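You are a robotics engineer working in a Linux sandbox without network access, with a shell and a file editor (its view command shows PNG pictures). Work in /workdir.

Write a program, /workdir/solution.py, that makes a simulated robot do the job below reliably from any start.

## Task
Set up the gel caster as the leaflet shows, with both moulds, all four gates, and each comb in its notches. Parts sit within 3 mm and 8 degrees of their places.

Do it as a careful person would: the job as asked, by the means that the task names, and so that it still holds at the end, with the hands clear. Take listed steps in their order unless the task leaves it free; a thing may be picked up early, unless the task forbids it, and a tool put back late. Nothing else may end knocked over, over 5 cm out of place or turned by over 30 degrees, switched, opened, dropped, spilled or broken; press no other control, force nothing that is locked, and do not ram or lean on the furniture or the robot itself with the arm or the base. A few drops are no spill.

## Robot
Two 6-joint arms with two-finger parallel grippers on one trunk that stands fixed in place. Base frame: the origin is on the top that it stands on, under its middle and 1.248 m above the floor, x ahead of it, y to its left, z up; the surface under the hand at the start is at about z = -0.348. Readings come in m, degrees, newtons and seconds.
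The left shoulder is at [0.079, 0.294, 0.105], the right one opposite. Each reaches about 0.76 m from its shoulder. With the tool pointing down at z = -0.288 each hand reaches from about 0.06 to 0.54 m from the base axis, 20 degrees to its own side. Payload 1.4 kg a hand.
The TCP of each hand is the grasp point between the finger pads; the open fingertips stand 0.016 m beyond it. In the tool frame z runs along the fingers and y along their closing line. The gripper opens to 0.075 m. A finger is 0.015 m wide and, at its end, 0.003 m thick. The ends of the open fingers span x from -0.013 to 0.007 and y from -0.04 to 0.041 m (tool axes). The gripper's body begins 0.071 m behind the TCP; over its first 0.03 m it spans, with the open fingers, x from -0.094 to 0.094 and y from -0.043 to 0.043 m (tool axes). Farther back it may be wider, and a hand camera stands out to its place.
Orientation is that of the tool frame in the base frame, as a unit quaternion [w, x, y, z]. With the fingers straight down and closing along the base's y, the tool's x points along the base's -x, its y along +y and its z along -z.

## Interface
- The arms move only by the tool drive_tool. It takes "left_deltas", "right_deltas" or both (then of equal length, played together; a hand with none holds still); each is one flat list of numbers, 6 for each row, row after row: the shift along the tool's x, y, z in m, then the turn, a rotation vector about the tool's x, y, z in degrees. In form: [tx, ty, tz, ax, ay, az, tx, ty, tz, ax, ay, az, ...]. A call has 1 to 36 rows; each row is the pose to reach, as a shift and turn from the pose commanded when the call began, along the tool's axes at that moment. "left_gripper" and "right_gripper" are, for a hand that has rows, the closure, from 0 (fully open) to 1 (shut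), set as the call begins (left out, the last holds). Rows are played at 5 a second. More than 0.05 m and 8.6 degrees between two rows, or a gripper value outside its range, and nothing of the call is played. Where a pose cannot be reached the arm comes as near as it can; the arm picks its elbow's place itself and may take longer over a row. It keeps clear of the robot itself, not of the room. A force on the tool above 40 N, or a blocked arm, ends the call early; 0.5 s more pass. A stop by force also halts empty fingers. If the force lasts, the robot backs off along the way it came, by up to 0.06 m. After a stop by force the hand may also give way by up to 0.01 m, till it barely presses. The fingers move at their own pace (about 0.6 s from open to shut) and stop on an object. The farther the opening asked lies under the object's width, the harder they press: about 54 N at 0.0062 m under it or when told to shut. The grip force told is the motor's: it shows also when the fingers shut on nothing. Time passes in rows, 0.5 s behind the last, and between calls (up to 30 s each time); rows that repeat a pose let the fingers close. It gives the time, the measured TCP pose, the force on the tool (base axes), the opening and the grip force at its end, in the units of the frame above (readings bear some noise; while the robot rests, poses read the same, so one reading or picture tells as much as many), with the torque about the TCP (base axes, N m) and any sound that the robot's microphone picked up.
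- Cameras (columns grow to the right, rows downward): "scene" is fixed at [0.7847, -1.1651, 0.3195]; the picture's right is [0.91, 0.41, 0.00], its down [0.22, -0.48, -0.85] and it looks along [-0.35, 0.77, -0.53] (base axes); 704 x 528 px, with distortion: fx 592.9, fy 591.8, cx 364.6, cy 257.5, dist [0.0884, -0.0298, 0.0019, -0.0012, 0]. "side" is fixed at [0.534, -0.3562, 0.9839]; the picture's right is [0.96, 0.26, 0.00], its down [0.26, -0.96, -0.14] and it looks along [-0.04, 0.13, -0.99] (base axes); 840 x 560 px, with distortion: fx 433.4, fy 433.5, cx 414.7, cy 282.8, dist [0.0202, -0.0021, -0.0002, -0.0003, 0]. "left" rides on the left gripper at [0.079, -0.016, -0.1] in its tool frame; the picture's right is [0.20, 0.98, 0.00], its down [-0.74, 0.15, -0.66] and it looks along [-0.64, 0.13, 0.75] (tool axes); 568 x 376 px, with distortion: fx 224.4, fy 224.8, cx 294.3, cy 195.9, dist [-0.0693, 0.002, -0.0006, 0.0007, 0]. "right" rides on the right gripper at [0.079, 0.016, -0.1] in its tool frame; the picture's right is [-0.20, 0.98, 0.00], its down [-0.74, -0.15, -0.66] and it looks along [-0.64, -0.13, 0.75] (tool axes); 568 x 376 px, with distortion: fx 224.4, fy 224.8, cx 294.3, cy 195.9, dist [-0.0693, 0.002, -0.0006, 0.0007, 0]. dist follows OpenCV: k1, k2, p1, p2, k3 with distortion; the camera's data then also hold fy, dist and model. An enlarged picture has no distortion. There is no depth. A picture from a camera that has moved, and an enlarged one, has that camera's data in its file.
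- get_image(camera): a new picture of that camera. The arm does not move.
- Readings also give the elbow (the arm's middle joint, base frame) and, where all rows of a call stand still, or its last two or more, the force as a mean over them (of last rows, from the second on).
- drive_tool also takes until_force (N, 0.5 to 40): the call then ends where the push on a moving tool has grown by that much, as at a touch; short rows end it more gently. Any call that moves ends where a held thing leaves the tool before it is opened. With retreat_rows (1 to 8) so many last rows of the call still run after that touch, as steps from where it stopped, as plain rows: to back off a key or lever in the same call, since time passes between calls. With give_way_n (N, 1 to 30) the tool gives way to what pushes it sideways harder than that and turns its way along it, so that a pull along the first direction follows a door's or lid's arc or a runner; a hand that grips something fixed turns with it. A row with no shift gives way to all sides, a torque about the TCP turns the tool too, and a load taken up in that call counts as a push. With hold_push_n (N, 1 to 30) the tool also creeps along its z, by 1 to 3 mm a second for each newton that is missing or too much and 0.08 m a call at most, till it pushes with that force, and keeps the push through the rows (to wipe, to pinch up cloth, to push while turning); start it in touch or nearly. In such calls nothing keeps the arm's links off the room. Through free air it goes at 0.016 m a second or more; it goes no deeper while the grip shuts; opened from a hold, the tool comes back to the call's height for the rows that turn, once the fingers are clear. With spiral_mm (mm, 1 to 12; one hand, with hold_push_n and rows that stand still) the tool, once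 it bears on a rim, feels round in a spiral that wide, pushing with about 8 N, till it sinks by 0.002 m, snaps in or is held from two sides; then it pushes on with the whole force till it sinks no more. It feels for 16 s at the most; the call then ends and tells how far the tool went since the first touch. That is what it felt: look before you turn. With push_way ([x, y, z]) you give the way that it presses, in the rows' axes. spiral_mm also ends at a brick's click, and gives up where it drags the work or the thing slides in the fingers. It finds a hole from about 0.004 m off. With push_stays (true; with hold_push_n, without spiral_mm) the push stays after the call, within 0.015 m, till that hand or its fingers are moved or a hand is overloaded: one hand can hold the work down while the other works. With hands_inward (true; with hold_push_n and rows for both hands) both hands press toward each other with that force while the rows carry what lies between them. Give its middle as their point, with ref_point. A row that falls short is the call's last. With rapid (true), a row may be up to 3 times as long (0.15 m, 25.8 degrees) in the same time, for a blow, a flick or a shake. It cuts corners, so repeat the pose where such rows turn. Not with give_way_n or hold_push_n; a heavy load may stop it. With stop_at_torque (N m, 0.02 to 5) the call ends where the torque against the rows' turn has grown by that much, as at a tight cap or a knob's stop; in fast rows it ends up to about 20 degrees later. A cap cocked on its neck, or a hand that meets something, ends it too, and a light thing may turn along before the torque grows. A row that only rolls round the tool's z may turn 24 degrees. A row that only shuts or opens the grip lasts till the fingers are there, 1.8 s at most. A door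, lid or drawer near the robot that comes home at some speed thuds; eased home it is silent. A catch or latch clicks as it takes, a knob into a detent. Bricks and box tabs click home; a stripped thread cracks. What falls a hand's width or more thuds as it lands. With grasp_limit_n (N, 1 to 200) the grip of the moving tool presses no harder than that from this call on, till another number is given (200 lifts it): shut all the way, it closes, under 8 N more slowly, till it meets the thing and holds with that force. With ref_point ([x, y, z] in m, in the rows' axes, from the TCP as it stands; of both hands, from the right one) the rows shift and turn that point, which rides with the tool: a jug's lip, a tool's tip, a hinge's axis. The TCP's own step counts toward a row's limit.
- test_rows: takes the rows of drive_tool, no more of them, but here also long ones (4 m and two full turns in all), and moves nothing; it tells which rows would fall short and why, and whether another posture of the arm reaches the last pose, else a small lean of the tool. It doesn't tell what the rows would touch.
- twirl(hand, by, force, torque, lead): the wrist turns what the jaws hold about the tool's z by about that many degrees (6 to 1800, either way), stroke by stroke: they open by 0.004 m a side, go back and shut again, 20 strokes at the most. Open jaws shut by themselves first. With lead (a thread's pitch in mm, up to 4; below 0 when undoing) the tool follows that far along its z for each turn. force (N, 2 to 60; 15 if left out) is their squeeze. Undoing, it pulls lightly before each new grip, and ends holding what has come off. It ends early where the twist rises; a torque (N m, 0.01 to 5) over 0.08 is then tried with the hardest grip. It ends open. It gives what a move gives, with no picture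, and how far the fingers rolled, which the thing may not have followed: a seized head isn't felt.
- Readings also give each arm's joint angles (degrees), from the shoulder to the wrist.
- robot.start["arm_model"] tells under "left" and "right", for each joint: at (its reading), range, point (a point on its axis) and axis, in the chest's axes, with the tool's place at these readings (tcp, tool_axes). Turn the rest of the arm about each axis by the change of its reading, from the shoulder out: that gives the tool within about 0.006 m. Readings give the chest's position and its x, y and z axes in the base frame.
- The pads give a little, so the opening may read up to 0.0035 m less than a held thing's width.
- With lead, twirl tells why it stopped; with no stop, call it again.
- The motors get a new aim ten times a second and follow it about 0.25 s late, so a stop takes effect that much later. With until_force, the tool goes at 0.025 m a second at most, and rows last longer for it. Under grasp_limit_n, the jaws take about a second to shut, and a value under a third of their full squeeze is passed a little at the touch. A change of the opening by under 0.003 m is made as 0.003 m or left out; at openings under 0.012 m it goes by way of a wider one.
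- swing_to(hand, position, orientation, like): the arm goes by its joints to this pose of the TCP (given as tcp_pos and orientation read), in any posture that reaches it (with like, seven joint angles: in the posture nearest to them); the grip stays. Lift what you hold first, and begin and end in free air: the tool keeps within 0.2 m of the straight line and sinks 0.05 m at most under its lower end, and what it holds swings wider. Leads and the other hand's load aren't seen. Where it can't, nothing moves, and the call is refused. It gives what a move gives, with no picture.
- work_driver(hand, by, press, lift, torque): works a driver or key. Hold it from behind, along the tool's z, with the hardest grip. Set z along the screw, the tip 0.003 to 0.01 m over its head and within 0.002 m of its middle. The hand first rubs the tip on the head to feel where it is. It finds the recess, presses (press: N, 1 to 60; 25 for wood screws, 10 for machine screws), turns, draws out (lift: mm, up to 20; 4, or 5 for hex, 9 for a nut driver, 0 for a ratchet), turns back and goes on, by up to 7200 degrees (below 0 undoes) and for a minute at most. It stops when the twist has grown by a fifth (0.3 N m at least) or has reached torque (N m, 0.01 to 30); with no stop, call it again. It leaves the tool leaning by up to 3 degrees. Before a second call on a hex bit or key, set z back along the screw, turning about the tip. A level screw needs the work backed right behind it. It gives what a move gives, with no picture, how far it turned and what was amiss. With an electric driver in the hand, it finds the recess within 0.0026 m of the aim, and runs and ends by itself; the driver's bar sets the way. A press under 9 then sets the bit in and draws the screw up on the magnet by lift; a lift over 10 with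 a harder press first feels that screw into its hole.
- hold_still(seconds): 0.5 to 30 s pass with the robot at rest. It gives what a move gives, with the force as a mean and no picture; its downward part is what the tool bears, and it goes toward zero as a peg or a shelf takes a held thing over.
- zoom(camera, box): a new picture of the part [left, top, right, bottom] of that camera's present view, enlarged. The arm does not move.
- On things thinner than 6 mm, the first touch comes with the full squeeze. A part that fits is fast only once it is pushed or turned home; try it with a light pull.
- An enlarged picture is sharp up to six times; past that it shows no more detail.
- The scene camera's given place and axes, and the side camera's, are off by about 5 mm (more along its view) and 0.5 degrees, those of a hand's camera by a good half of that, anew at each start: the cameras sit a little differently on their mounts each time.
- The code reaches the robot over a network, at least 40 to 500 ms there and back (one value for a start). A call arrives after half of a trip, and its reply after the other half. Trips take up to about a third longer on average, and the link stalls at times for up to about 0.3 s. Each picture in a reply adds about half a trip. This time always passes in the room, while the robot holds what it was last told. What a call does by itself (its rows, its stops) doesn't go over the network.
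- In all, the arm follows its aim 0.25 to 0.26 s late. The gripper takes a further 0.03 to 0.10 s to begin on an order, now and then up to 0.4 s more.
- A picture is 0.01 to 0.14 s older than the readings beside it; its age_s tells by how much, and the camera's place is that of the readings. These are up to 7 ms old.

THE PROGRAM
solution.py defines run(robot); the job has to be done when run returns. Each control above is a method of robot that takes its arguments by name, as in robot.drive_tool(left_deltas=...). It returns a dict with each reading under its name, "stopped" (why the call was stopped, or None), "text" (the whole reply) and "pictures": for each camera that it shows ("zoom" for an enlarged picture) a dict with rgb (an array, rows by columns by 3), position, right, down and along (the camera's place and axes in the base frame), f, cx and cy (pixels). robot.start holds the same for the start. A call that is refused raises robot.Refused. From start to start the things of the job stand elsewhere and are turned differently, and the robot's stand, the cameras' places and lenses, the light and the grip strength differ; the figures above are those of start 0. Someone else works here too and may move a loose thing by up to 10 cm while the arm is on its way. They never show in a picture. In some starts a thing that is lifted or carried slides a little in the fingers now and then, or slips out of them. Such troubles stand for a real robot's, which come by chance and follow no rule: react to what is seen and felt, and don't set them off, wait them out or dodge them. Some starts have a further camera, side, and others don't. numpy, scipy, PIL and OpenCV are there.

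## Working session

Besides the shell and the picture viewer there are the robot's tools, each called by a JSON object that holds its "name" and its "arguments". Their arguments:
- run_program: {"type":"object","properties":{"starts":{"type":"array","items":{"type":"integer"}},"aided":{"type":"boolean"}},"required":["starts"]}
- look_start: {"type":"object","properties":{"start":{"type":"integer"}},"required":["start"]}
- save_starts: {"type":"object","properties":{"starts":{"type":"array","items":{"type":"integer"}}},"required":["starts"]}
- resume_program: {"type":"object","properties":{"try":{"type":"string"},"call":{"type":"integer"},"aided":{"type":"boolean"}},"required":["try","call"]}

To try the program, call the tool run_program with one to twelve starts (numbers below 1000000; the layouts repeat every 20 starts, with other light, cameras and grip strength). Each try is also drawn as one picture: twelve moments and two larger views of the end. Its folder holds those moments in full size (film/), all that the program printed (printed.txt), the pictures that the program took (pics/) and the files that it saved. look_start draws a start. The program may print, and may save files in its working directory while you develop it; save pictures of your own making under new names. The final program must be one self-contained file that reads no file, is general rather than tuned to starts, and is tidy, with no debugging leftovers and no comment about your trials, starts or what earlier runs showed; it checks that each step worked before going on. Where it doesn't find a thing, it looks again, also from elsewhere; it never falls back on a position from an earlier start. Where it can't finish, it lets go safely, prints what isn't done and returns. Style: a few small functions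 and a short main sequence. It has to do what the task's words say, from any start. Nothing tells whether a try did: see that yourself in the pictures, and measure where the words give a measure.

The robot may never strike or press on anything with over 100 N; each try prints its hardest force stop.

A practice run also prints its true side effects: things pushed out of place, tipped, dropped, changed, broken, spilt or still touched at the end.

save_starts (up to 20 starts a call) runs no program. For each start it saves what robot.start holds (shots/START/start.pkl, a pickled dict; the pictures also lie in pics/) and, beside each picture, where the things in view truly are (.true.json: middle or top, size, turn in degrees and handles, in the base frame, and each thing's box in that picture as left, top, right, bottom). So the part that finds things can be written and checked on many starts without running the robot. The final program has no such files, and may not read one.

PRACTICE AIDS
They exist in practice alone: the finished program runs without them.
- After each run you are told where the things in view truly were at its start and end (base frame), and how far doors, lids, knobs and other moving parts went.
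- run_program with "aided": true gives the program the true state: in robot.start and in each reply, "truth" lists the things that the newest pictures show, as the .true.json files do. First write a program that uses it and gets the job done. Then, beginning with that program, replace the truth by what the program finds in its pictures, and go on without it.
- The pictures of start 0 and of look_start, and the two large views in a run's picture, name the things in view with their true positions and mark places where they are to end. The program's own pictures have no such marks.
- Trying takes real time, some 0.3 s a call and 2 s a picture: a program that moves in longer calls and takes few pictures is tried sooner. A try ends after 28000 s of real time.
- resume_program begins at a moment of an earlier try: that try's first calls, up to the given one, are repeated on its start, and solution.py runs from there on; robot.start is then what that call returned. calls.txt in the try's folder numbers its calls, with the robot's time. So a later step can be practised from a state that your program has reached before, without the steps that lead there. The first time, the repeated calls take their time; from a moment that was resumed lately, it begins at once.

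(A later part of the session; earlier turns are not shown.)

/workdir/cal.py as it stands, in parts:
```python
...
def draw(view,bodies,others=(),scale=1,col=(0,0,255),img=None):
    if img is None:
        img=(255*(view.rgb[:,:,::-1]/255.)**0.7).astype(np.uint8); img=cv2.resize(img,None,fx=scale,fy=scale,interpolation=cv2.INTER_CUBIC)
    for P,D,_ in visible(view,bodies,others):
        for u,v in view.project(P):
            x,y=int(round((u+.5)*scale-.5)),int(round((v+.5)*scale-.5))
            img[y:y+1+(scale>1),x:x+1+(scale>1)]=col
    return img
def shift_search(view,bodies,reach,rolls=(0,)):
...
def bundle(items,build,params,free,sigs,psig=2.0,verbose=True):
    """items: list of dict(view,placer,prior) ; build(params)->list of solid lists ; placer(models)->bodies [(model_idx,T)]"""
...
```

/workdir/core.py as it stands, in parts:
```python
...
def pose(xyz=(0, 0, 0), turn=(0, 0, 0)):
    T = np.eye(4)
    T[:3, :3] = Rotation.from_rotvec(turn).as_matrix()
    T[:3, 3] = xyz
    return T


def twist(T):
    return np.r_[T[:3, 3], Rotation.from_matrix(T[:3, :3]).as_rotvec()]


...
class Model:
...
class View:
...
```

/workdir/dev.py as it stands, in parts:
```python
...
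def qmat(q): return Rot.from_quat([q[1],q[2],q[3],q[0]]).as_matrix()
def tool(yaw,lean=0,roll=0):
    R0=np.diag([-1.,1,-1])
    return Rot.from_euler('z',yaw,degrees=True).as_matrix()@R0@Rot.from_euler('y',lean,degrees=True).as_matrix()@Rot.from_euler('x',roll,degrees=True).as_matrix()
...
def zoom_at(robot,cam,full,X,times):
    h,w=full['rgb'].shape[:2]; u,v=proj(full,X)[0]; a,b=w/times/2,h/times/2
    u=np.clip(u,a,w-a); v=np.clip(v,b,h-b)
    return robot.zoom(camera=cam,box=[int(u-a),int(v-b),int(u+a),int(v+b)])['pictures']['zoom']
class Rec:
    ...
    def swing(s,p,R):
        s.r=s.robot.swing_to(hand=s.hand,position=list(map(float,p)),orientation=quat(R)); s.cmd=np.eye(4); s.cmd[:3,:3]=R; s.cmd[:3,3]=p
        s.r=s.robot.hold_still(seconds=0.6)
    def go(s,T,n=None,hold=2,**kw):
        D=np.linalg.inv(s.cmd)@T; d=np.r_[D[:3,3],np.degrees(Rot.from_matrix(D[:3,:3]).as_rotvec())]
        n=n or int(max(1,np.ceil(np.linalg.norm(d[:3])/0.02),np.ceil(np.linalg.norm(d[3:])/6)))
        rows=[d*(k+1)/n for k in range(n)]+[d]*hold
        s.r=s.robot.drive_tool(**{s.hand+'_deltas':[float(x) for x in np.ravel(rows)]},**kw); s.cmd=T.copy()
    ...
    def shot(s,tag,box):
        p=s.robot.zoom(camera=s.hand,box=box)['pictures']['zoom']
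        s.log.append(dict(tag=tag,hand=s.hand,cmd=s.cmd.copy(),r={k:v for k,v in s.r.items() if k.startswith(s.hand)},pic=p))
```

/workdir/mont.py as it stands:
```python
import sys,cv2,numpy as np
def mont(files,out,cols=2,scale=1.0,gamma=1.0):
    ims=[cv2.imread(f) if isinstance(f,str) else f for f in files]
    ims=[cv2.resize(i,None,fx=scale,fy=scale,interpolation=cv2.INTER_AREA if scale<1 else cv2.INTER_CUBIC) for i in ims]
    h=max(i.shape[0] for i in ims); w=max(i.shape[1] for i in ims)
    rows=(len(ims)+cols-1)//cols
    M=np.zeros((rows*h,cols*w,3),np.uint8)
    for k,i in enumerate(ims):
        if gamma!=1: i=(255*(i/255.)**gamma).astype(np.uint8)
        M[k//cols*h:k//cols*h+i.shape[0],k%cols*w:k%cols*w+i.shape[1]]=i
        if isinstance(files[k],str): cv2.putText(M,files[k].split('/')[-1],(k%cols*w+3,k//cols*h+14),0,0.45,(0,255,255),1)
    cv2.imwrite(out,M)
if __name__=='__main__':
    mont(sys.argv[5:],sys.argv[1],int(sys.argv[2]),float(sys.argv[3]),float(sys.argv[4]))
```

View /workdir/v/a.png

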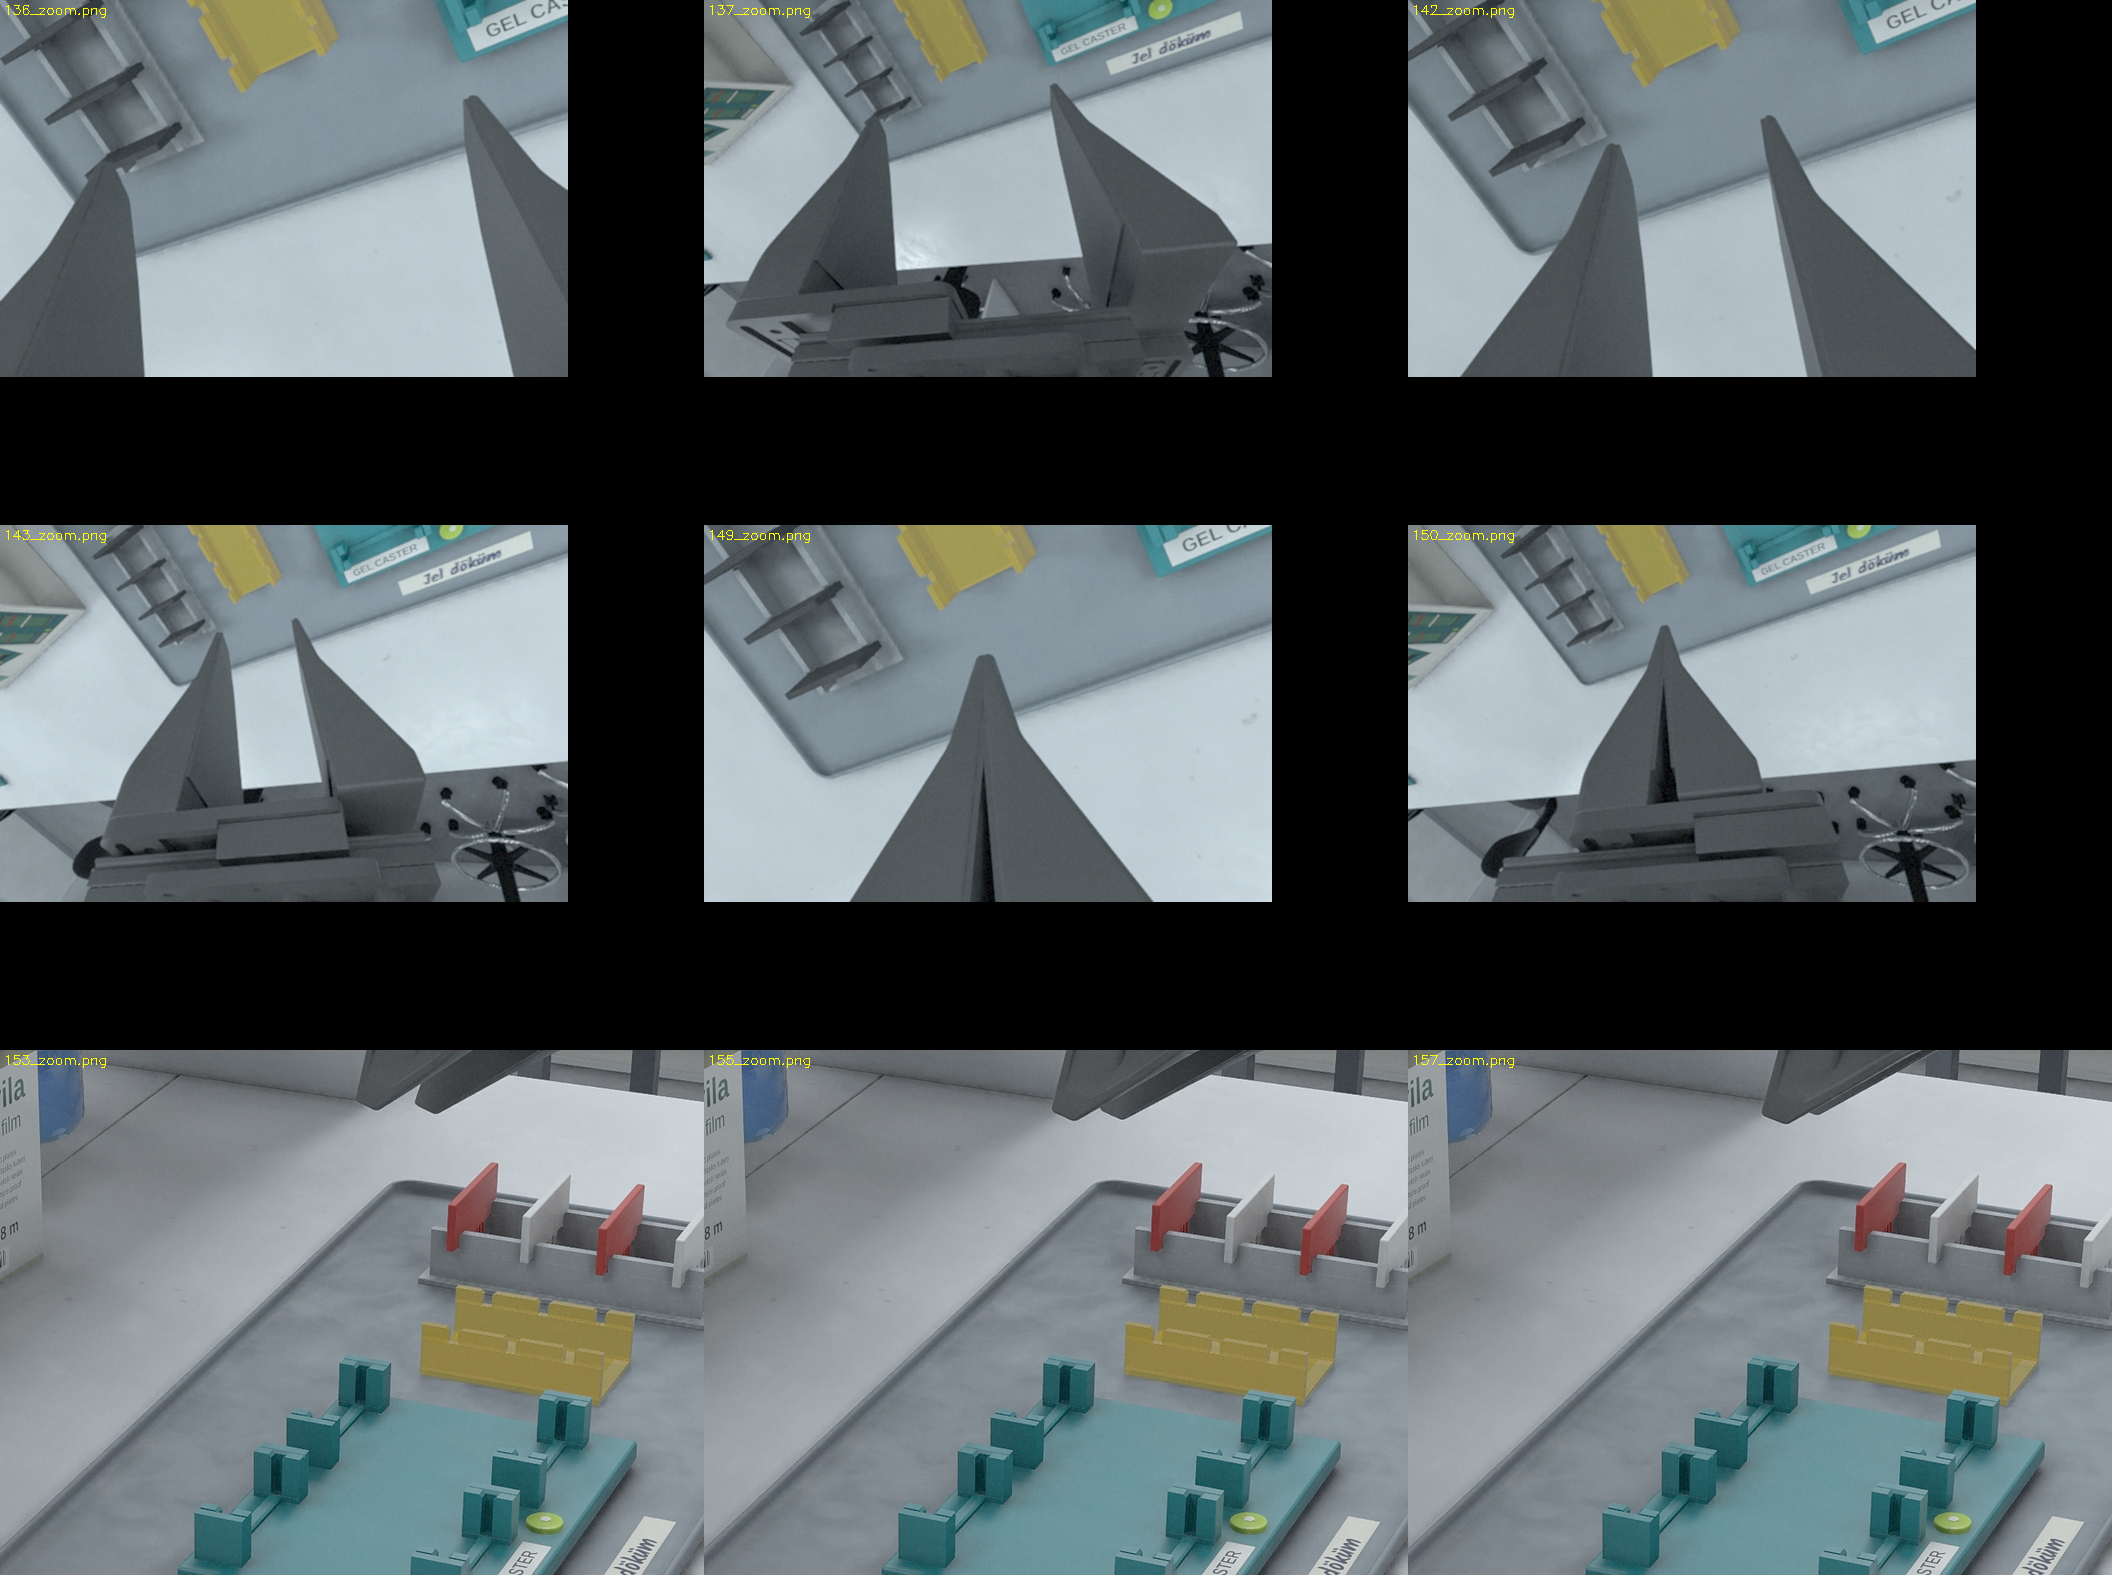

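{"name": "resume_program", "arguments": {"try": "008_start0", "call": 111}}

```text
start 0: the program ran to its end; ended at 104 s after 1 calls; force stops 0; side effects: none; picture: runs/009_start0/film.png
truly, at the start (base frame, m): gel mould middle [0.353, -0.155, -0.329], turned 90.0 degrees; casting gate middle [0.409, -0.28, -0.316], turned 90.0 degrees; coarse comb middle [0.409, 0.36, -0.315], turned 90.0 degrees; casting gate middle [0.365, -0.28, -0.316], turned 90.0 degrees; fine comb middle [0.365, 0.36, -0.315], turned 90.0 degrees; gel mould middle [0.353, 0.235, -0.329], turned 90.0 degrees; casting gate middle [0.321, -0.28, -0.316], turned 90.0 degrees; fine comb middle [0.277, 0.36, -0.315], turned 90.0 degrees; casting gate middle [0.277, -0.28, -0.316], turned 90.0 degrees; coarse comb middle [0.321, 0.36, -0.315], turned 90.0 degrees
truly, at the end (base frame, m): gel mould middle [0.353, -0.155, -0.329], turned 90.0 degrees; casting gate middle [0.409, -0.28, -0.316], turned 90.0 degrees; coarse comb middle [0.409, 0.36, -0.315], turned 90.0 degrees; casting gate middle [0.365, -0.28, -0.316], turned 90.0 degrees; fine comb middle [0.365, 0.36, -0.315], turned 90.0 degrees; gel mould middle [0.353, 0.235, -0.329], turned 90.0 degrees; casting gate middle [0.321, -0.28, -0.316], turned 90.0 degrees; fine comb middle [0.277, 0.36, -0.315], turned 90.0 degrees; casting gate middle [0.277, -0.28, -0.316], turned 90.0 degrees; coarse comb middle [0.321, 0.36, -0.315], turned 90.0 degrees; gel caster middle [0.362, 0.04, -0.325], turned 90.0 degrees; gel kit tray middle [0.343, 0.04, -0.342], turned 90.0 degrees; gate holder middle [0.343, -0.28, -0.334], turned 90.0 degrees; comb holder middle [0.343, 0.36, -0.328], turned 90.0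 degrees
truly, parts that move: film box flap turns from 0 (shut) to 120 (open) degrees: 16 at the start, 16 to 16 on the way, 16 at the end
['time_s: 104.0', 'right_tcp_pos: [0.3967, -0.0032, -0.1533]', 'right_orientation: [-0.085, -0.263, 0.961, -0.027]', 'right_contact_force: [0.6, 0.6, -0.5]', 'right_wrist_torque: [-0.05, -0.05, -0.04]', 'right_grip_width: 0.075', 'right_grip_force: 0.0', 'right_joint angles: [40.0, 89.0, 0.0, 22.6, 78.6, 88.7, 9.3]', 'right_elbow: [0.2782, -0.1171, 0.1098]', 'right hand out of reach, approached as far as the arm can: row 1 (row 1: joint 4 at its end (1 is at the shoulder); short by 0.005 m and 4.0 degrees)', "right joints allow a turn about the tool's z of: [0.0, -20.0]"]
```

```bash
cd /workdir; cat > solution.py <<'EOF'
import sys; sys.path.insert(0,'/workdir')
from dev import *
def run(robot):
    log=[]; full=robot.start['pictures']['scene']
    for hand,s in (('right',-1),('left',1)):
        a=Rec(robot,hand); a.log=log
        a.swing([0.42,0.16*s,-0.18],tool(0,10)); T=a.cmd.copy()
        for g in (0,0.5,0.9):
            a.go(T,**{hand+'_gripper':g},hold=4); a.shot(f'grip',[190,120,400,260]); a.shot(f'gripfull',[130,100,490,340])
        if hand=='right':
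          for y in (-16,74,29):
            T[:3,:3]=tool(y); a.go(T,right_gripper=0.5); print(a.r['text'][-150:]); p=zoom_at(robot,'scene',full,T[:3,3]+[0,0,0.045],6)
            log.append(dict(tag='scene',hand=hand,r={k:v for k,v in a.r.items() if k.startswith(hand)},pic=p))
    pickle.dump(log,open('log.pkl','wb'))
EOF
```

```text
(no output)
```

{"name": "run_program", "arguments": {"starts": [15]}}

```text
start 15: the program ran to its end; ended at 26 s after 28 calls; force stops 0; side effects: none; picture: runs/010_start15/film.png
truly, at the start (base frame, m): gel mould middle [0.353, -0.155, -0.329], turned 90.0 degrees; casting gate middle [0.409, -0.28, -0.316], turned 90.0 degrees; coarse comb middle [0.409, 0.36, -0.315], turned 90.0 degrees; casting gate middle [0.365, -0.28, -0.316], turned 90.0 degrees; fine comb middle [0.365, 0.36, -0.315], turned 90.0 degrees; gel mould middle [0.353, 0.235, -0.329], turned 90.0 degrees; casting gate middle [0.321, -0.28, -0.316], turned 90.0 degrees; fine comb middle [0.277, 0.36, -0.315], turned 90.0 degrees; casting gate middle [0.277, -0.28, -0.316], turned 90.0 degrees; coarse comb middle [0.321, 0.36, -0.315], turned 90.0 degrees; foil cap middle [0.035, -0.225, -0.182], turned -85.0 degrees
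truly, at the end (base frame, m): gel mould middle [0.353, -0.155, -0.329], turned 90.0 degrees; casting gate middle [0.409, -0.28, -0.316], turned 90.0 degrees; coarse comb middle [0.409, 0.36, -0.315], turned 90.0 degrees; casting gate middle [0.365, -0.28, -0.316], turned 90.0 degrees; fine comb middle [0.365, 0.36, -0.315], turned 90.0 degrees; gel mould middle [0.353, 0.235, -0.329], turned 90.0 degrees; casting gate middle [0.321, -0.28, -0.316], turned 90.0 degrees; fine comb middle [0.277, 0.36, -0.315], turned 90.0 degrees; casting gate middle [0.277, -0.28, -0.316], turned 90.0 degrees; coarse comb middle [0.321, 0.36, -0.315], turned 90.0 degrees; gel caster middle [0.362, 0.04, -0.325], turned 90.0 degrees; gate holder middle [0.343, -0.28, -0.334], turned 90.0 degrees; gel kit tray middle [0.343, 0.04, -0.342], turned 90.0 degrees; comb holder middle [0.343, 0.36, -0.328], turned 90.0 degrees; foil cap middle [0.035, -0.225, -0.182], turned -85.0 degrees; conical flask middle [0.035, -0.225, -0.26], turned -85.0 degrees
low a turn about the tool's z of: [80.0, -160.0]
chest position: [0.0001, 0.0, 0.1051]
chest axes: [[1.0, 0.0, 0.0], [0.0, 1.0, 0.0], [0.0, 0.0, 1.0]]
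low a turn about the tool's z of: [170.0, -70.0]
chest position: [0.0001, 0.0, 0.1051]
chest axes: [[1.0, 0.0, 0.0], [0.0, 1.0, 0.0], [0.0, 0.0, 1.0]]
ow a turn about the tool's z of: [130.0, -110.0]
chest position: [0.0001, 0.0, 0.1051]
chest axes: [[1.0, 0.0, 0.0], [0.0, 1.0, 0.0], [0.0, 0.0, 1.0]]
```

```bash
cd /workdir; ls runs/010*/pics/*zoom.png > v/l.txt; python3 mont.py v/a.png 3 1 0.5 $(sed -n '7,9p' v/l.txt)
```

```text
(no output)
```

View /workdir/v/a.png

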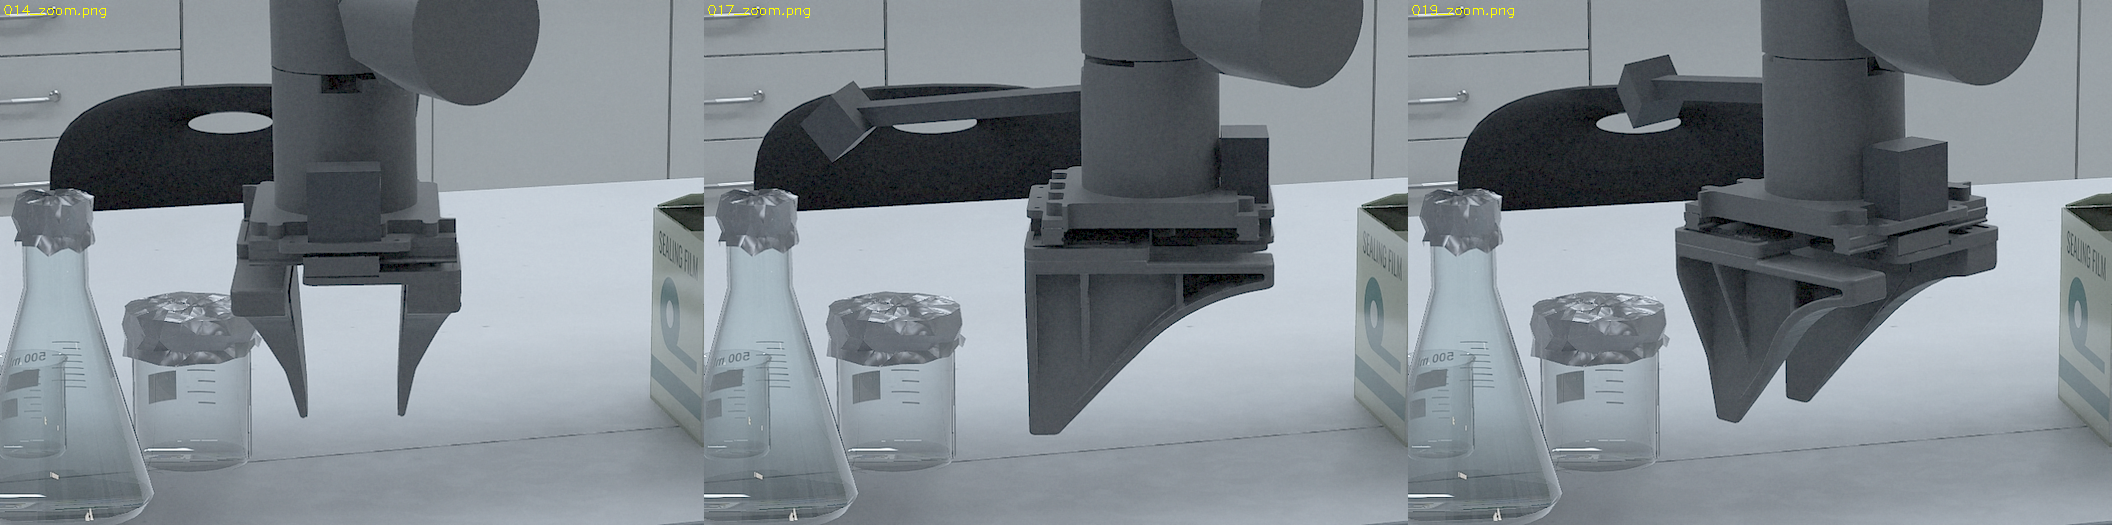

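```bash
cd /workdir; cat > t6.py <<'EOF'
from cal import *
from dev import qmat
from mont import mont
import pickle
def finger(p,s):
    L=[box((p[f'xf{k}'],p[f'xb{k}']),(s*p[f'yi{k}'],s*p[f'yo{k}']),(p[f'z{k}'],)) for k in range(4)]
    return [L[k]+L[k+1] for k in range(3)]
P=dict(z0=15.5,xf0=6.5,xb0=-5,yi0=0,yo0=2.5, z1=-6,xf1=6.5,xb1=-21,yi1=0,yo1=6.5, z2=-38,xf2=6.5,xb2=-50,yi2=1.5,yo2=22, z3=-55,xf3=6.5,xb3=-50,yi3=2.5,yo3=23)
b=lambda q:[finger(q,1),finger(q,-1)]
M=[Model(s) for s in b(P)]; items=[]
for f in ['008_start0','010_start15']:
  for e in pickle.load(open(f'runs/{f}/log.pkl','rb')):
    if not e['tag'].startswith('grip'): continue
    h=e['hand']; r=e['r']; v=View(e['pic']); read=np.eye(4); read[:3,:3]=qmat(r[h+'_orientation']); read[:3,3]=r[h+'_tcp_pos']
    v.pose=inv(read)@v.pose; w=r[h+'_grip_width']
    if w<0.004: continue
    bs=[(0,pose((0,w/2,0))),(1,pose((0,-w/2,0)))]; T0=v.pose.copy()
    shift_search(v,[(M[k],T) for k,T in bs],25)
    items.append(dict(view=v,bodies=bs,prior=(0.003,0.3*DEG),T0=T0,tag=(f,h,w)))
fr=[k for k in P if k not in('z0','xf0','z3','xb3')]
p=bundle(items,b,P,fr,[5,5,4,4,3,3,2,2,1.5,1.5,1.2,1.2,1,1,1],psig=3)
for it in items: print(it['tag'],twist(it['view'].pose@inv(it['T0']))/([MM]*3+[DEG]*3))
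print(items[0]['T0'],items[-1]['T0'])
M=[Model(s,0.8) for s in b(p)]
mont([draw(it['view'],[(M[k],T) for k,T in it['bodies']]) for it in items[8:10]+items[-4:]],'v/a.png',3)
EOF
python3 t6.py
```

```text
{'z0': 15.5, 'xf0': 6.5, 'xb0': -5.15, 'yi0': -0.15, 'yo0': 2.88, 'z1': -11.33, 'xf1': 6.71, 'xb1': -29.0, 'yi1': 0.74, 'yo1': 7.45, 'z2': -46.55, 'xf2': 7.15, 'xb2': -59.43, 'yi2': 2.94, 'yo2': 21.76, 'z3': -55.0, 'xf3': 1.61, 'xb3': -50.0, 'yi3': 3.77, 'yo3': 28.47} [0.7, 0.57, 0.73, 0.58, 0.78, 0.59, 0.77, 0.55, 0.72, 0.53, 0.78, 0.6, 0.78, 0.52, 0.77, 0.6, 0.77, 0.6, 0.79, 0.56]
('008_start0', 'right', 0.075) [ 0.992 -1.322 -1.413  0.309  0.163  0.335]
('008_start0', 'right', 0.075) [ 1.11  -1.351 -1.827  0.103 -0.175  0.098]
('008_start0', 'right', 0.053) [ 1.097 -1.143 -1.263  0.099  0.034  0.21 ]
('008_start0', 'right', 0.053) [ 1.059 -1.032 -1.87  -0.127 -0.326  0.075]
('008_start0', 'right', 0.03) [ 1.217 -1.476 -1.697  0.059 -0.053  0.208]
('008_start0', 'right', 0.03) [ 1.125 -1.425 -1.556  0.021 -0.121  0.197]
('008_start0', 'right', 0.008) [ 0.363 -1.378 -0.761 -0.017  0.04   0.133]
('008_start0', 'right', 0.008) [ 1.929 -1.024 -3.076  0.136  0.16  -0.263]
('010_start15', 'right', 0.075) [ 1.905  1.427 -1.385 -0.179  0.08  -0.068]
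('010_start15', 'right', 0.075) [ 1.426  1.275  1.146  0.13  -0.005  0.07 ]
('010_start15', 'right', 0.0381) [ 2.3    1.54  -1.329 -0.297  0.004 -0.111]
('010_start15', 'right', 0.0381) [ 1.994  1.551 -0.756 -0.318 -0.159 -0.004]
('010_start15', 'right', 0.008) [ 1.317  1.057 -0.044 -0.388  0.063 -0.233]
('010_start15', 'right', 0.008) [ 2.39   1.376 -1.632 -0.374 -0.058 -0.366]
('010_start15', 'left', 0.075) [ 1.475 -0.039 -1.341 -0.237  0.089 -0.271]
('010_start15', 'left', 0.075) [ 1.524  0.085 -1.642 -0.14   0.017 -0.133]
('010_start15', 'left', 0.0381) [ 2.166 -0.43  -1.751 -0.043  0.059 -0.159]
('010_start15', 'left', 0.0381) [ 1.953 -0.326 -1.348 -0.057  0.196 -0.226]
('010_start15', 'left', 0.008) [ 0.97  -0.035 -0.715 -0.1    0.099 -0.097]
('010_start15', 'left', 0.008) [ 2.375 -0.253 -2.902 -0.242  0.246  0.034]
[[-0.202 -0.74  -0.642  0.079]
 [ 0.979 -0.154 -0.131  0.017]
 [-0.001 -0.655  0.755 -0.1  ]
 [ 0.     0.     0.     1.   ]] [[ 0.206 -0.739 -0.642  0.078]
 [ 0.979  0.156  0.135 -0.015]
 [ 0.001 -0.656  0.755 -0.1  ]
 [ 0.     0.     0.     1.   ]]
```

View /workdir/v/a.png

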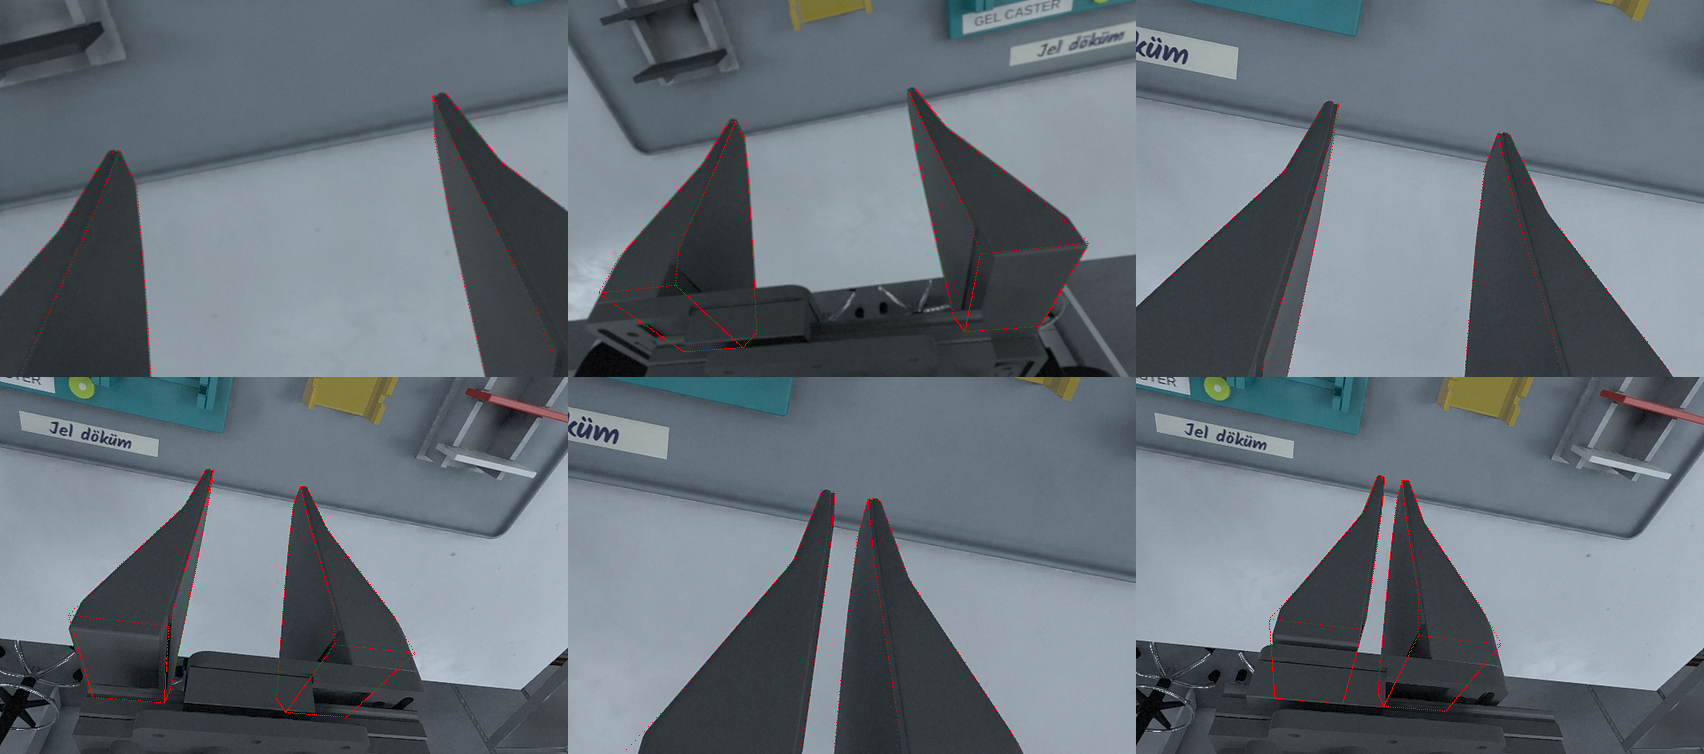

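```bash
cd /workdir; cat > main.py <<'EOF'
"""Set up the gel caster: two moulds, four gates, four combs."""
import itertools

import cv2
import numpy as np
from numpy.linalg import inv, norm
from scipy.spatial import ConvexHull
from scipy.spatial.transform import Rotation

MM, DEG = 0.001, np.pi / 180
UNITS = np.array([MM] * 3 + [DEG] * 3)


class Trouble(Exception):
    """A step did not work."""


# ---------------------------------------------------------------- poses

def pose(xyz=(0, 0, 0), turn=(0, 0, 0)):
    T = np.eye(4)
    T[:3, :3] = Rotation.from_rotvec(turn).as_matrix()
    T[:3, 3] = xyz
    return T


def at(x=0, y=0, z=0, rx=0, ry=0, rz=0):
    """A pose from millimetres and degrees."""
    return pose(*np.split(UNITS * (x, y, z, rx, ry, rz), 2))


def twist(T):
    return np.r_[T[:3, 3], Rotation.from_matrix(T[:3, :3]).as_rotvec()]


def gap(a, b):
    """Pose b as seen from pose a, in millimetres and degrees."""
    return twist(inv(a) @ b) / UNITS


def apply(T, points):
    return points @ T[:3, :3].T + T[:3, 3]


def raised(T, height):
    return at(z=height) @ T


# ---------------------------------------------------------------- shapes (mm)

class Shape:
    """A union of convex solids, with points sampled along its edges."""

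    def __init__(self, solids, step=2.0):
        solids = [np.array(s, float) * MM for s in solids]
        hulls = [np.unique(ConvexHull(s).equations.round(7) + 0.0, axis=0) for s in solids]
        self.corners = np.vstack(solids)
        self.planes = np.tile([0, 0, 0, -1.0], (len(hulls), max(map(len, hulls)), 1))
        samples = []
        for k, (corners, planes) in enumerate(zip(solids, hulls)):
            self.planes[k, :len(planes)] = planes
            on = abs(corners @ planes[:, :3].T + planes[:, 3]) < 1e-6
            for i, j in itertools.combinations(range(len(corners)), 2):
                faces, span = planes[on[i] & on[j], :3], corners[j] - corners[i]
                count = round(norm(span) / (step * MM))
                if len(faces) == 2:
                    samples += [[corners[i] + span * (n + 0.5) / count, span / norm(span), *faces]
                                for n in range(count)]
        samples = np.array(samples)
        outward = np.linalg.pinv(samples[:, 2:]) * 0.05 * MM
        filled = sum(self.contains(samples[:, 0] + outward @ side) * 1
                     for side in ((1, 1), (1, -1), (-1, 1)))
        self.edges = samples[filled % 2 == 0]

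    def contains(self, points):
        return (self.planes[..., :3] @ points.T + self.planes[..., 3:] < 0).all(1).any(0)

    def hides(self, points, eye):
        """Which points this shape covers as seen from the eye."""
        start = self.planes[..., :3] @ points.T + self.planes[..., 3:] + 0.02 * MM
        end = (self.planes[..., :3] @ eye + self.planes[..., 3])[..., None]
        with np.errstate(divide="ignore", invalid="ignore"):
            t = start / (start - end)
        enter = np.where(start > 0, np.where(end < 0, t, 2), 0).max(1)
        leave = np.where((start <= 0) & (end > 0), t, 1).min(1)
        return (enter < leave).any(0)


def box(xs, ys, zs):
    return list(itertools.product(xs, ys, zs))


def both(value):
    return -value, value


def bevelled(x, y, z0, z1, c):
    return (box(both(x), both(y - c), (z0 + c, z1 - c)) + box(both(x - c), both(y), (z0 + c, z1 - c))
            + box(both(x - c), both(y - c), (z0, z1)))


def notched_wall(xs, length, notches, foot, top):
    """A wall along y with 8 mm deep notches, their mouths chamfered."""
    solids = [box(xs, both(length), (foot, top - 8))]
    ends = [-length, *(y + s for y in notches for s in both(2.85)), length]
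    for y0, y1 in zip(ends[::2], ends[1::2]):
        tooth = box(xs, (y0, y1), (top - 8,))
        for y, inward in ((y0, 1.5), (y1, -1.5)):
            free = abs(y) == length
            tooth += box(xs, (y,), (top,)) if free else (
                box(xs, (y,), (top - 1.5,)) + box(xs, (y + inward,), (top,)))
        solids.append(tooth)
    return solids


def caster_shape():
    solids = [box(both(107.15), (-87.45, 69.35), (3.4, 13.75))]
    for bay, end in itertools.product(both(BAY), both(1)):
        solids.append(box((bay - 30, bay + 30), (end * 50.4, end * 56.3), (13, 16.7)))
        for side in both(1):
            post = [box((34.8, 41), (41.5, 65.5), (13,)) + box((34.8,), (41.5, 65.5), (36.5,))
                    + box((36.3, 41), (41.5, 65.5), (38,))]
            for slot, mouth, far in ((50.7, 49.2, 41.5), (56.3, 57.8, 65.5)):
                post.append(box((29.6, 34.8), (slot, far), (13,)) + box((29.6, 34.8), (slot,), (36.5,))
                            + box((29.6, 34.8), (mouth, far), (38,)))
            solids += [np.array(s) * (side, end, 1) + (bay, 0, 0) for s in post]
    return Shape(solids)


def mould_shape():
    walls = [s for side in both(1) for s in notched_wall((side * 25, side * 29), 50, (-32, 0, 32), 1.2, 30)]
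    return Shape([box(both(25), both(50), (1.2, 3.9))] + walls, 1.5)


def rack_shape(top):
    walls = [s for side in both(1) for s in notched_wall((side * 25, side * 30), 80, RACK_SLOTS, 2, top)]
    return Shape([box(both(35.4), both(84.5), (0.4, 2.7))] + walls)


def finger_shape(side):
    levels = [box((6.5, back), (side * inner, side * outer), (z,)) for z, back, inner, outer in
              ((15.5, -5.15, -0.15, 2.88), (-11.3, -29, 0.74, 7.45), (-46.5, -59.4, 2.94, 21.8), (-70, -60, 3, 24))]
    return Shape([a + b for a, b in zip(levels, levels[1:])], 1.0)


BAY, RACK_SLOTS = 56, (-66, -22, 22, 66)
SHAPES = {
    "caster": caster_shape(),
    "mould": mould_shape(),
    "gate": Shape([bevelled(34.3, 2.45, 0, 34, 0.8)], 1.0),
    "fine comb": Shape([bevelled(37, 2.5, 0, 28, 0.6)], 1.0),
    "gate rack": rack_shape(20),
    "comb rack": rack_shape(32),
    "finger+": finger_shape(1),
    "finger-": finger_shape(-1),
}
SHAPES["coarse comb"] = SHAPES["fine comb"]


class Thing:
    def __init__(self, kind, T):
        self.kind, self.shape, self.pose = kind, SHAPES[kind], T
        self.height = self.shape.corners[:, 2].max() / MM


# ---------------------------------------------------------------- seeing

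class View:
    """A picture without distortion, and the pose of its camera."""

    def __init__(self, picture):
        self.rgb, self.f = picture["rgb"], picture["f"]
        self.centre = np.array([picture["cx"], picture["cy"]])
        if "dist" in picture:
            K, square = (np.array([[self.f, 0, picture["cx"]], [0, fy, picture["cy"]], [0, 0, 1]])
                         for fy in (picture["fy"], self.f))
            self.rgb = cv2.undistort(self.rgb, K, np.array(picture["dist"], float), None, square)
        self.size = np.array(self.rgb.shape[1::-1])
        axes = np.array([picture[k] for k in ("right", "down", "along")]).T
        self.pose = pose(picture["position"], Rotation.from_matrix(axes).as_rotvec())
        self.tone = cv2.GaussianBlur(10 * np.sqrt(self.rgb.astype(np.float32) + 4), (0, 0), 0.8)

    def project(self, points):
        local = apply(inv(self.pose), points)
        return self.f * local[..., :2] / np.maximum(local[..., 2:], 1e-3) + self.centre

    def shows(self, points, cover):
        """Indices of the points that lie in the picture and are not covered."""
        pixels = self.project(points)
        keep = np.flatnonzero(((pixels > 3) & (pixels < self.size - 4)).all(1))
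        for thing in cover:
            back = inv(thing.pose)
            keep = keep[~thing.shape.hides(apply(back, points[keep]), apply(back, self.pose[:3, 3]))]
        return keep

    def edges(self, things, cover=()):
        """The things' visible edge points and their directions, in the room."""
        points = np.vstack([apply(t.pose, t.shape.edges[:, 0]) for t in things])
        ways = np.vstack([t.shape.edges[:, 1] @ t.pose[:3, :3].T for t in things])
        keep = self.shows(points, [*things, *cover])
        return points[keep], ways[keep]

    def trace(self, points, ways):
        """Where edge points fall in the picture, and the unit normals of their edges."""
        pixels = self.project(points)
        along = self.project(points + 1e-4 * ways) - pixels
        along /= norm(along, axis=1, keepdims=True) + 1e-12
        return pixels, along[:, ::-1] * (-1, 1)

    def offsets(self, pixels, across, blur):
        """Distance along each normal to the picture's edges nearby, and how sure it is."""
        steps = np.arange(-int(3 * blur) - 4, int(3 * blur) + 5)
        line = pixels[:, None] + steps[:, None] * across[:, None]
        along = (across[:, ::-1] * (-1, 1))[:, None]
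        tone = sum(sample(self.tone, line + s * along) for s in range(-2, 3)) / 5
        slope = norm(tone[:, 2:] - tone[:, :-2], axis=2) / 2
        a, b, c = slope[:, :-2], slope[:, 1:-1], slope[:, 2:]
        where = steps[2:-2] + 0.5 * (a - c) / np.minimum(a - 2 * b + c, -1e-6)
        weight = ((b > a) & (b >= c) & (b > 0.9)) * b / (b + 3) * np.exp(-0.5 * (where / blur) ** 2)
        total = weight.sum(1)
        return (weight * where).sum(1) / (total + 1e-9), total / (total + 0.15)


def sample(image, pixels):
    u, v = np.moveaxis(pixels.astype(np.float32), -1, 0)
    return cv2.remap(image, u, v, cv2.INTER_LINEAR, borderMode=cv2.BORDER_REPLICATE)


def fit(view, things, cover, frame, spread, blur=4.0, start=np.eye(4)):
    """The rigid motion that lays the things' edges on the picture's, and the share that match.

    spread tells how far (mm, degrees) they may be off along and about the axes of frame.
    """
    stiff = np.diag((UNITS * spread) ** -2.0)
    motion, score = start, 0.0
    for blur in np.geomspace(blur, 1.0, 4):
        points, ways = view.edges([Thing(t.kind, motion @ t.pose) for t in things], cover)
        if len(points) < 20:
            return start, 0.0
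        for _ in range(3):
            pixels, across = view.trace(points, ways)
            offset, sure = view.offsets(pixels, across, blur)
            nudges = [frame @ pose(*np.split(e, 2)) @ inv(frame) for e in 1e-6 * np.eye(6)]
            J = np.array([((view.project(apply(n, points)) - pixels) * across).sum(1) for n in nudges]) * 1e6
            weighted = J * sure / (3 * blur ** 2)
            pull = weighted @ offset - stiff @ twist(inv(frame) @ motion @ frame)
            step = frame @ pose(*np.split(np.linalg.solve(weighted @ J.T + stiff, pull), 2)) @ inv(frame)
            motion, points, ways = step @ motion, apply(step, points), ways @ step[:3, :3].T
            score = sure.mean()
    return motion, score


def slide(view, things, cover, reach, rolls):
    """The turn about the camera that best lays the things' edges on the picture's."""
    points, ways = view.edges(things, cover)
    if len(points) < 20:
        return np.eye(4)
    pixels, across = view.trace(*(a[::1 + len(a) // 400] for a in (points, ways)))
    smooth = cv2.GaussianBlur(view.tone, (0, 0), 1.2)
    du, dv = (cv2.Sobel(smooth, -1, *d) / 8 for d in ((1, 0), (0, 1)))
    slopes = [norm(du * np.cos(a) + dv * np.sin(a), axis=2) for a in np.arange(8) * np.pi / 8]
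    maps, pad = [], reach + 100
    for k in range(8):
        edge = np.maximum(slopes[k] - 0.7 * slopes[k - 4], 0).astype(np.float32)
        edge = cv2.GaussianBlur(edge / (edge + 1.5), (0, 0), 1.8)
        maps.append(np.pad(edge - cv2.blur(edge, (31, 31)), pad))
    best, middle = (-np.inf, pixels), pixels.mean(0)
    for roll in np.array(rolls) * DEG:
        turned = (pixels - middle) @ pose(turn=(0, 0, roll))[:2, :2].T + middle
        bins = np.round((np.arctan2(across[:, 1], across[:, 0]) + roll) * 8 / np.pi).astype(int) % 8
        votes = sum(maps[k][v - reach:v + reach + 1, u - reach:u + reach + 1]
                    for (u, v), k in zip(np.round(turned).astype(int) + pad, bins))
        if votes.max() > best[0]:
            best = votes.max(), turned + np.unravel_index(votes.argmax(), votes.shape)[::-1] - reach
    rays = [np.c_[(p - view.centre) / view.f, np.ones(len(p))] for p in (best[1], pixels)]
    turn = Rotation.align_vectors(*(r / norm(r, axis=1, keepdims=True) for r in rays))[0]
    return view.pose @ pose(turn=turn.as_rotvec()) @ inv(view.pose)


# ---------------------------------------------------------------- the arms

class Hand:
    """One arm. Its pose is the reading, corrected by what its camera last saw."""

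    def __init__(self, robot, name):
        self.robot, self.name, self.reply = robot, name, robot.start
        self.shift, self.turn = np.zeros(3), np.eye(3)
        self.eye = inv(self.read) @ View(robot.start["pictures"][name]).pose
        self.held, self.grip = None, None
        model = robot.start["arm_model"][name]
        real = norm(model["axis"], axis=1) > 0.5
        self.real = real
        self.axes = np.array(model["axis"])[real]
        self.axes /= norm(self.axes, axis=1, keepdims=True)
        self.pivots = np.array(model["point"])[real] + robot.start["chest position"]
        self.zero, self.limits = np.array(model["at"])[real] * DEG, np.array(model["range"])[real] * DEG
        self.home = self.read

    @property
    def read(self):
        w, *xyz = self.reply[self.name + "_orientation"]
        return pose(self.reply[self.name + "_tcp_pos"], Rotation.from_quat([*xyz, w]).as_rotvec())

    @property
    def pose(self):
        T = self.read
        T[:3, :3], T[:3, 3] = self.turn @ T[:3, :3], T[:3, 3] + self.shift
        return T

    @property
    def width(self):
        return self.reply[self.name + "_grip_width"] / MM

    def as_read(self, T):
        T = T.copy()
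        T[:3, :3], T[:3, 3] = self.turn.T @ T[:3, :3], T[:3, 3] - self.shift
        return T

    def forward(self, angles):
        """The tool's pose at these joint angles, and the Jacobian there."""
        T, joints = np.eye(4), []
        for pivot, axis, angle in zip(self.pivots, self.axes, angles - self.zero):
            joints.append((apply(T, pivot), T[:3, :3] @ axis))
            T = T @ pose(pivot, axis * angle) @ pose(-pivot)
        T = T @ self.home
        return T, np.array([[*np.cross(axis, T[:3, 3] - pivot), *axis] for pivot, axis in joints]).T

    def solve(self, goal):
        """Joint angles for a true pose and their least distance from a limit, in degrees."""
        goal, angles = self.as_read(goal), self.limits.mean(1) * (0, 1, 1, 1, 1, 0) + (0, 0.6, 0, 0.6, 0, 0)
        for _ in range(40):
            T, J = self.forward(angles)
            miss = np.r_[goal[:3, 3] - T[:3, 3], twist(goal @ inv(T))[3:]]
            if norm(miss) < 1e-5:
                room = np.minimum(angles - self.limits[:, 0], self.limits[:, 1] - angles)
                return angles, room.min() / DEG
            step = np.linalg.solve(J.T @ J + 1e-5 * np.eye(6), J.T @ miss)
            angles = angles + step / max(1, norm(step) / 0.5)
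        return angles, -90.0

    def drive(self, path, **options):
        """Play true poses as rows, the last one twice."""
        here = inv(self.read)
        rows = [twist(here @ self.as_read(T)) / (1, 1, 1, DEG, DEG, DEG) for T in [*path, path[-1]]]
        self.reply = self.robot.drive_tool(**{self.name + "_deltas": np.ravel(rows).tolist()}, **options)

    def step(self, goal, speed=20):
        """Go straight to a true pose, at about so many millimetres a row."""
        start, way = self.pose, gap(self.pose, goal)
        count = int(min(35, max(1, norm(way[:3]) / speed + 0.99, norm(way[3:]) / 4.5 + 0.99)))
        shares = (1 - np.cos(np.pi * np.arange(1, count + 1) / count)) / 2
        self.drive([start @ at(*way * share) for share in shares])

    def move(self, goal, within=5, speed=20):
        for _ in range(4):
            self.step(goal, speed)
            miss = gap(self.pose, goal)
            if norm(miss[:3]) < within and norm(miss[3:]) < 3:
                return
        raise Trouble(f"the {self.name} hand does not get where it should")

    def open(self, width, force=200):
        self.drive([self.pose], **{self.name + "_gripper": 1 - width / 75}, grasp_limit_n=force)

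    def fingers(self):
        return [Thing("finger" + sign, self.pose @ at(y=side * self.width / 2))
                for sign, side in (("+", 1), ("-", -1))]

    def picture(self, area=(0.27, 0.02, 0.77, 0.52)):
        height, width = self.robot.start["pictures"][self.name]["rgb"].shape[:2]
        corners = np.round(np.array(area) * (width, height, width, height)).astype(int).tolist()
        view = View(self.robot.zoom(camera=self.name, box=corners)["pictures"]["zoom"])
        view.pose = self.pose @ self.eye
        return view

    def calibrate(self):
        """Find the camera's place on the hand from the open fingers."""
        view, fingers = self.picture((0.33, 0.3, 0.71, 0.68)), self.fingers()
        motion, score = fit(view, fingers, (), self.pose, [3] * 3 + [0.3] * 3,
                            start=slide(view, fingers, (), 25, [0]))
        self.eye = inv(self.pose) @ inv(motion) @ view.pose
        return score

    def orient(self, view, things, cover=(), reach=0):
        """Correct the hand's pose by things that stand still."""
        cover = [*cover, *self.fingers()]
        start = slide(view, things, cover, reach, np.arange(-6, 7) * 1.5 * reach / 90) if reach else np.eye(4)
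        spread = [10] * 3 + [4] * 3 if reach else [2] * 3 + [0.7] * 3
        motion, score = fit(view, things, cover, self.pose, spread, 6 if reach else 4, start)
        true, read = inv(motion) @ self.pose, self.read
        self.shift, self.turn = true[:3, 3] - read[:3, 3], true[:3, :3] @ read[:3, :3].T
        view.pose = self.pose @ self.eye
        return score
EOF
cat > t7.py <<'EOF'
import main as m, pickle, numpy as np
from main import *
np.set_printoptions(precision=2,suppress=True,linewidth=160)
class R: pass
out={'left':[],'right':[]}
for s in range(20):
    r=R(); r.start=pickle.load(open(f'shots/{s}/start.pkl','rb'))
    for h in('left','right'):
        H=Hand(r,h); e0=H.eye.copy(); H.picture=lambda a: View(r.start['pictures'][h])
        sc=H.calibrate(); out[h].append(np.r_[twist(H.eye@inv(e0))/UNITS,sc])
for h in out: print(h,np.median(out[h],0),np.std(out[h],0),np.min(out[h],0)[-1])
def tool(yaw,lean): return at(rz=yaw)@at(ry=180)@at(ry=lean)
H=Hand(r,'right')
for z in (-0.30,-0.24,0.05,0.11):
  for p in [(0.406,0.146),(0.456,0.096),(0.277,-0.38),(0.409,-0.28),(0.35,0.146)]:
    print(z,p,[int(H.solve(pose((*p,z))@tool(90,l))[1]) for l in(10,0,-10,-15,-20,-25,-30)])
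EOF
time python3 t7.py
```

```text
left [ 0.28 -0.47  0.03  0.07  0.22  0.02  0.51] [1.79 2.24 0.9  0.19 0.37 0.21 0.04] 0.4540467231041228
right [ 0.65 -0.07  0.15 -0.06  0.14  0.06  0.51] [2.5  1.4  1.74 0.19 0.31 0.28 0.04] 0.4348188838851808
-0.3 (0.406, 0.146) [-90, -90, -90, -90, -90, -90, 17]
-0.3 (0.456, 0.096) [-90, -90, -90, -90, -90, -90, 15]
-0.3 (0.277, -0.38) [25, 18, 10, 7, 2, -1, -5]
-0.3 (0.409, -0.28) [41, 38, 33, 31, 28, 26, 23]
-0.3 (0.35, 0.146) [-90, -90, -90, -90, 20, 26, 29]
-0.24 (0.406, 0.146) [-90, -90, -90, -90, -90, 26, 31]
-0.24 (0.456, 0.096) [-90, -90, -90, -90, -90, 26, 31]
-0.24 (0.277, -0.38) [25, 18, 10, 7, 2, -1, -5]
-0.24 (0.409, -0.28) [42, 38, 33, 31, 28, 26, 23]
-0.24 (0.35, 0.146) [-90, -90, -90, 27, 34, 38, 40]
0.05 (0.406, 0.146) [-90, -90, -90, -90, -90, -90, 21]
0.05 (0.456, 0.096) [-90, -90, -90, -90, -90, -90, 15]
0.05 (0.277, -0.38) [25, 18, 10, 7, 2, -1, -5]
0.05 (0.409, -0.28) [24, 26, 26, 26, 25, 25, 23]
0.05 (0.35, 0.146) [-90, -90, -90, -90, 13, 27, 37]
0.11 (0.406, 0.146) [-90, -90, -90, -90, -90, -90, -90]
0.11 (0.456, 0.096) [-90, -90, -90, -90, -90, -90, -90]
0.11 (0.277, -0.38) [17, 14, 10, 7, 2, -1, -5]
0.11 (0.409, -0.28) [11, 12, 13, 12, 12, 11, 10]
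0.11 (0.35, 0.146) [-90, -90, -90, -90, -90, -90, 21]
real	0m6.744s
user	0m5.840s
sys	0m0.640s
```

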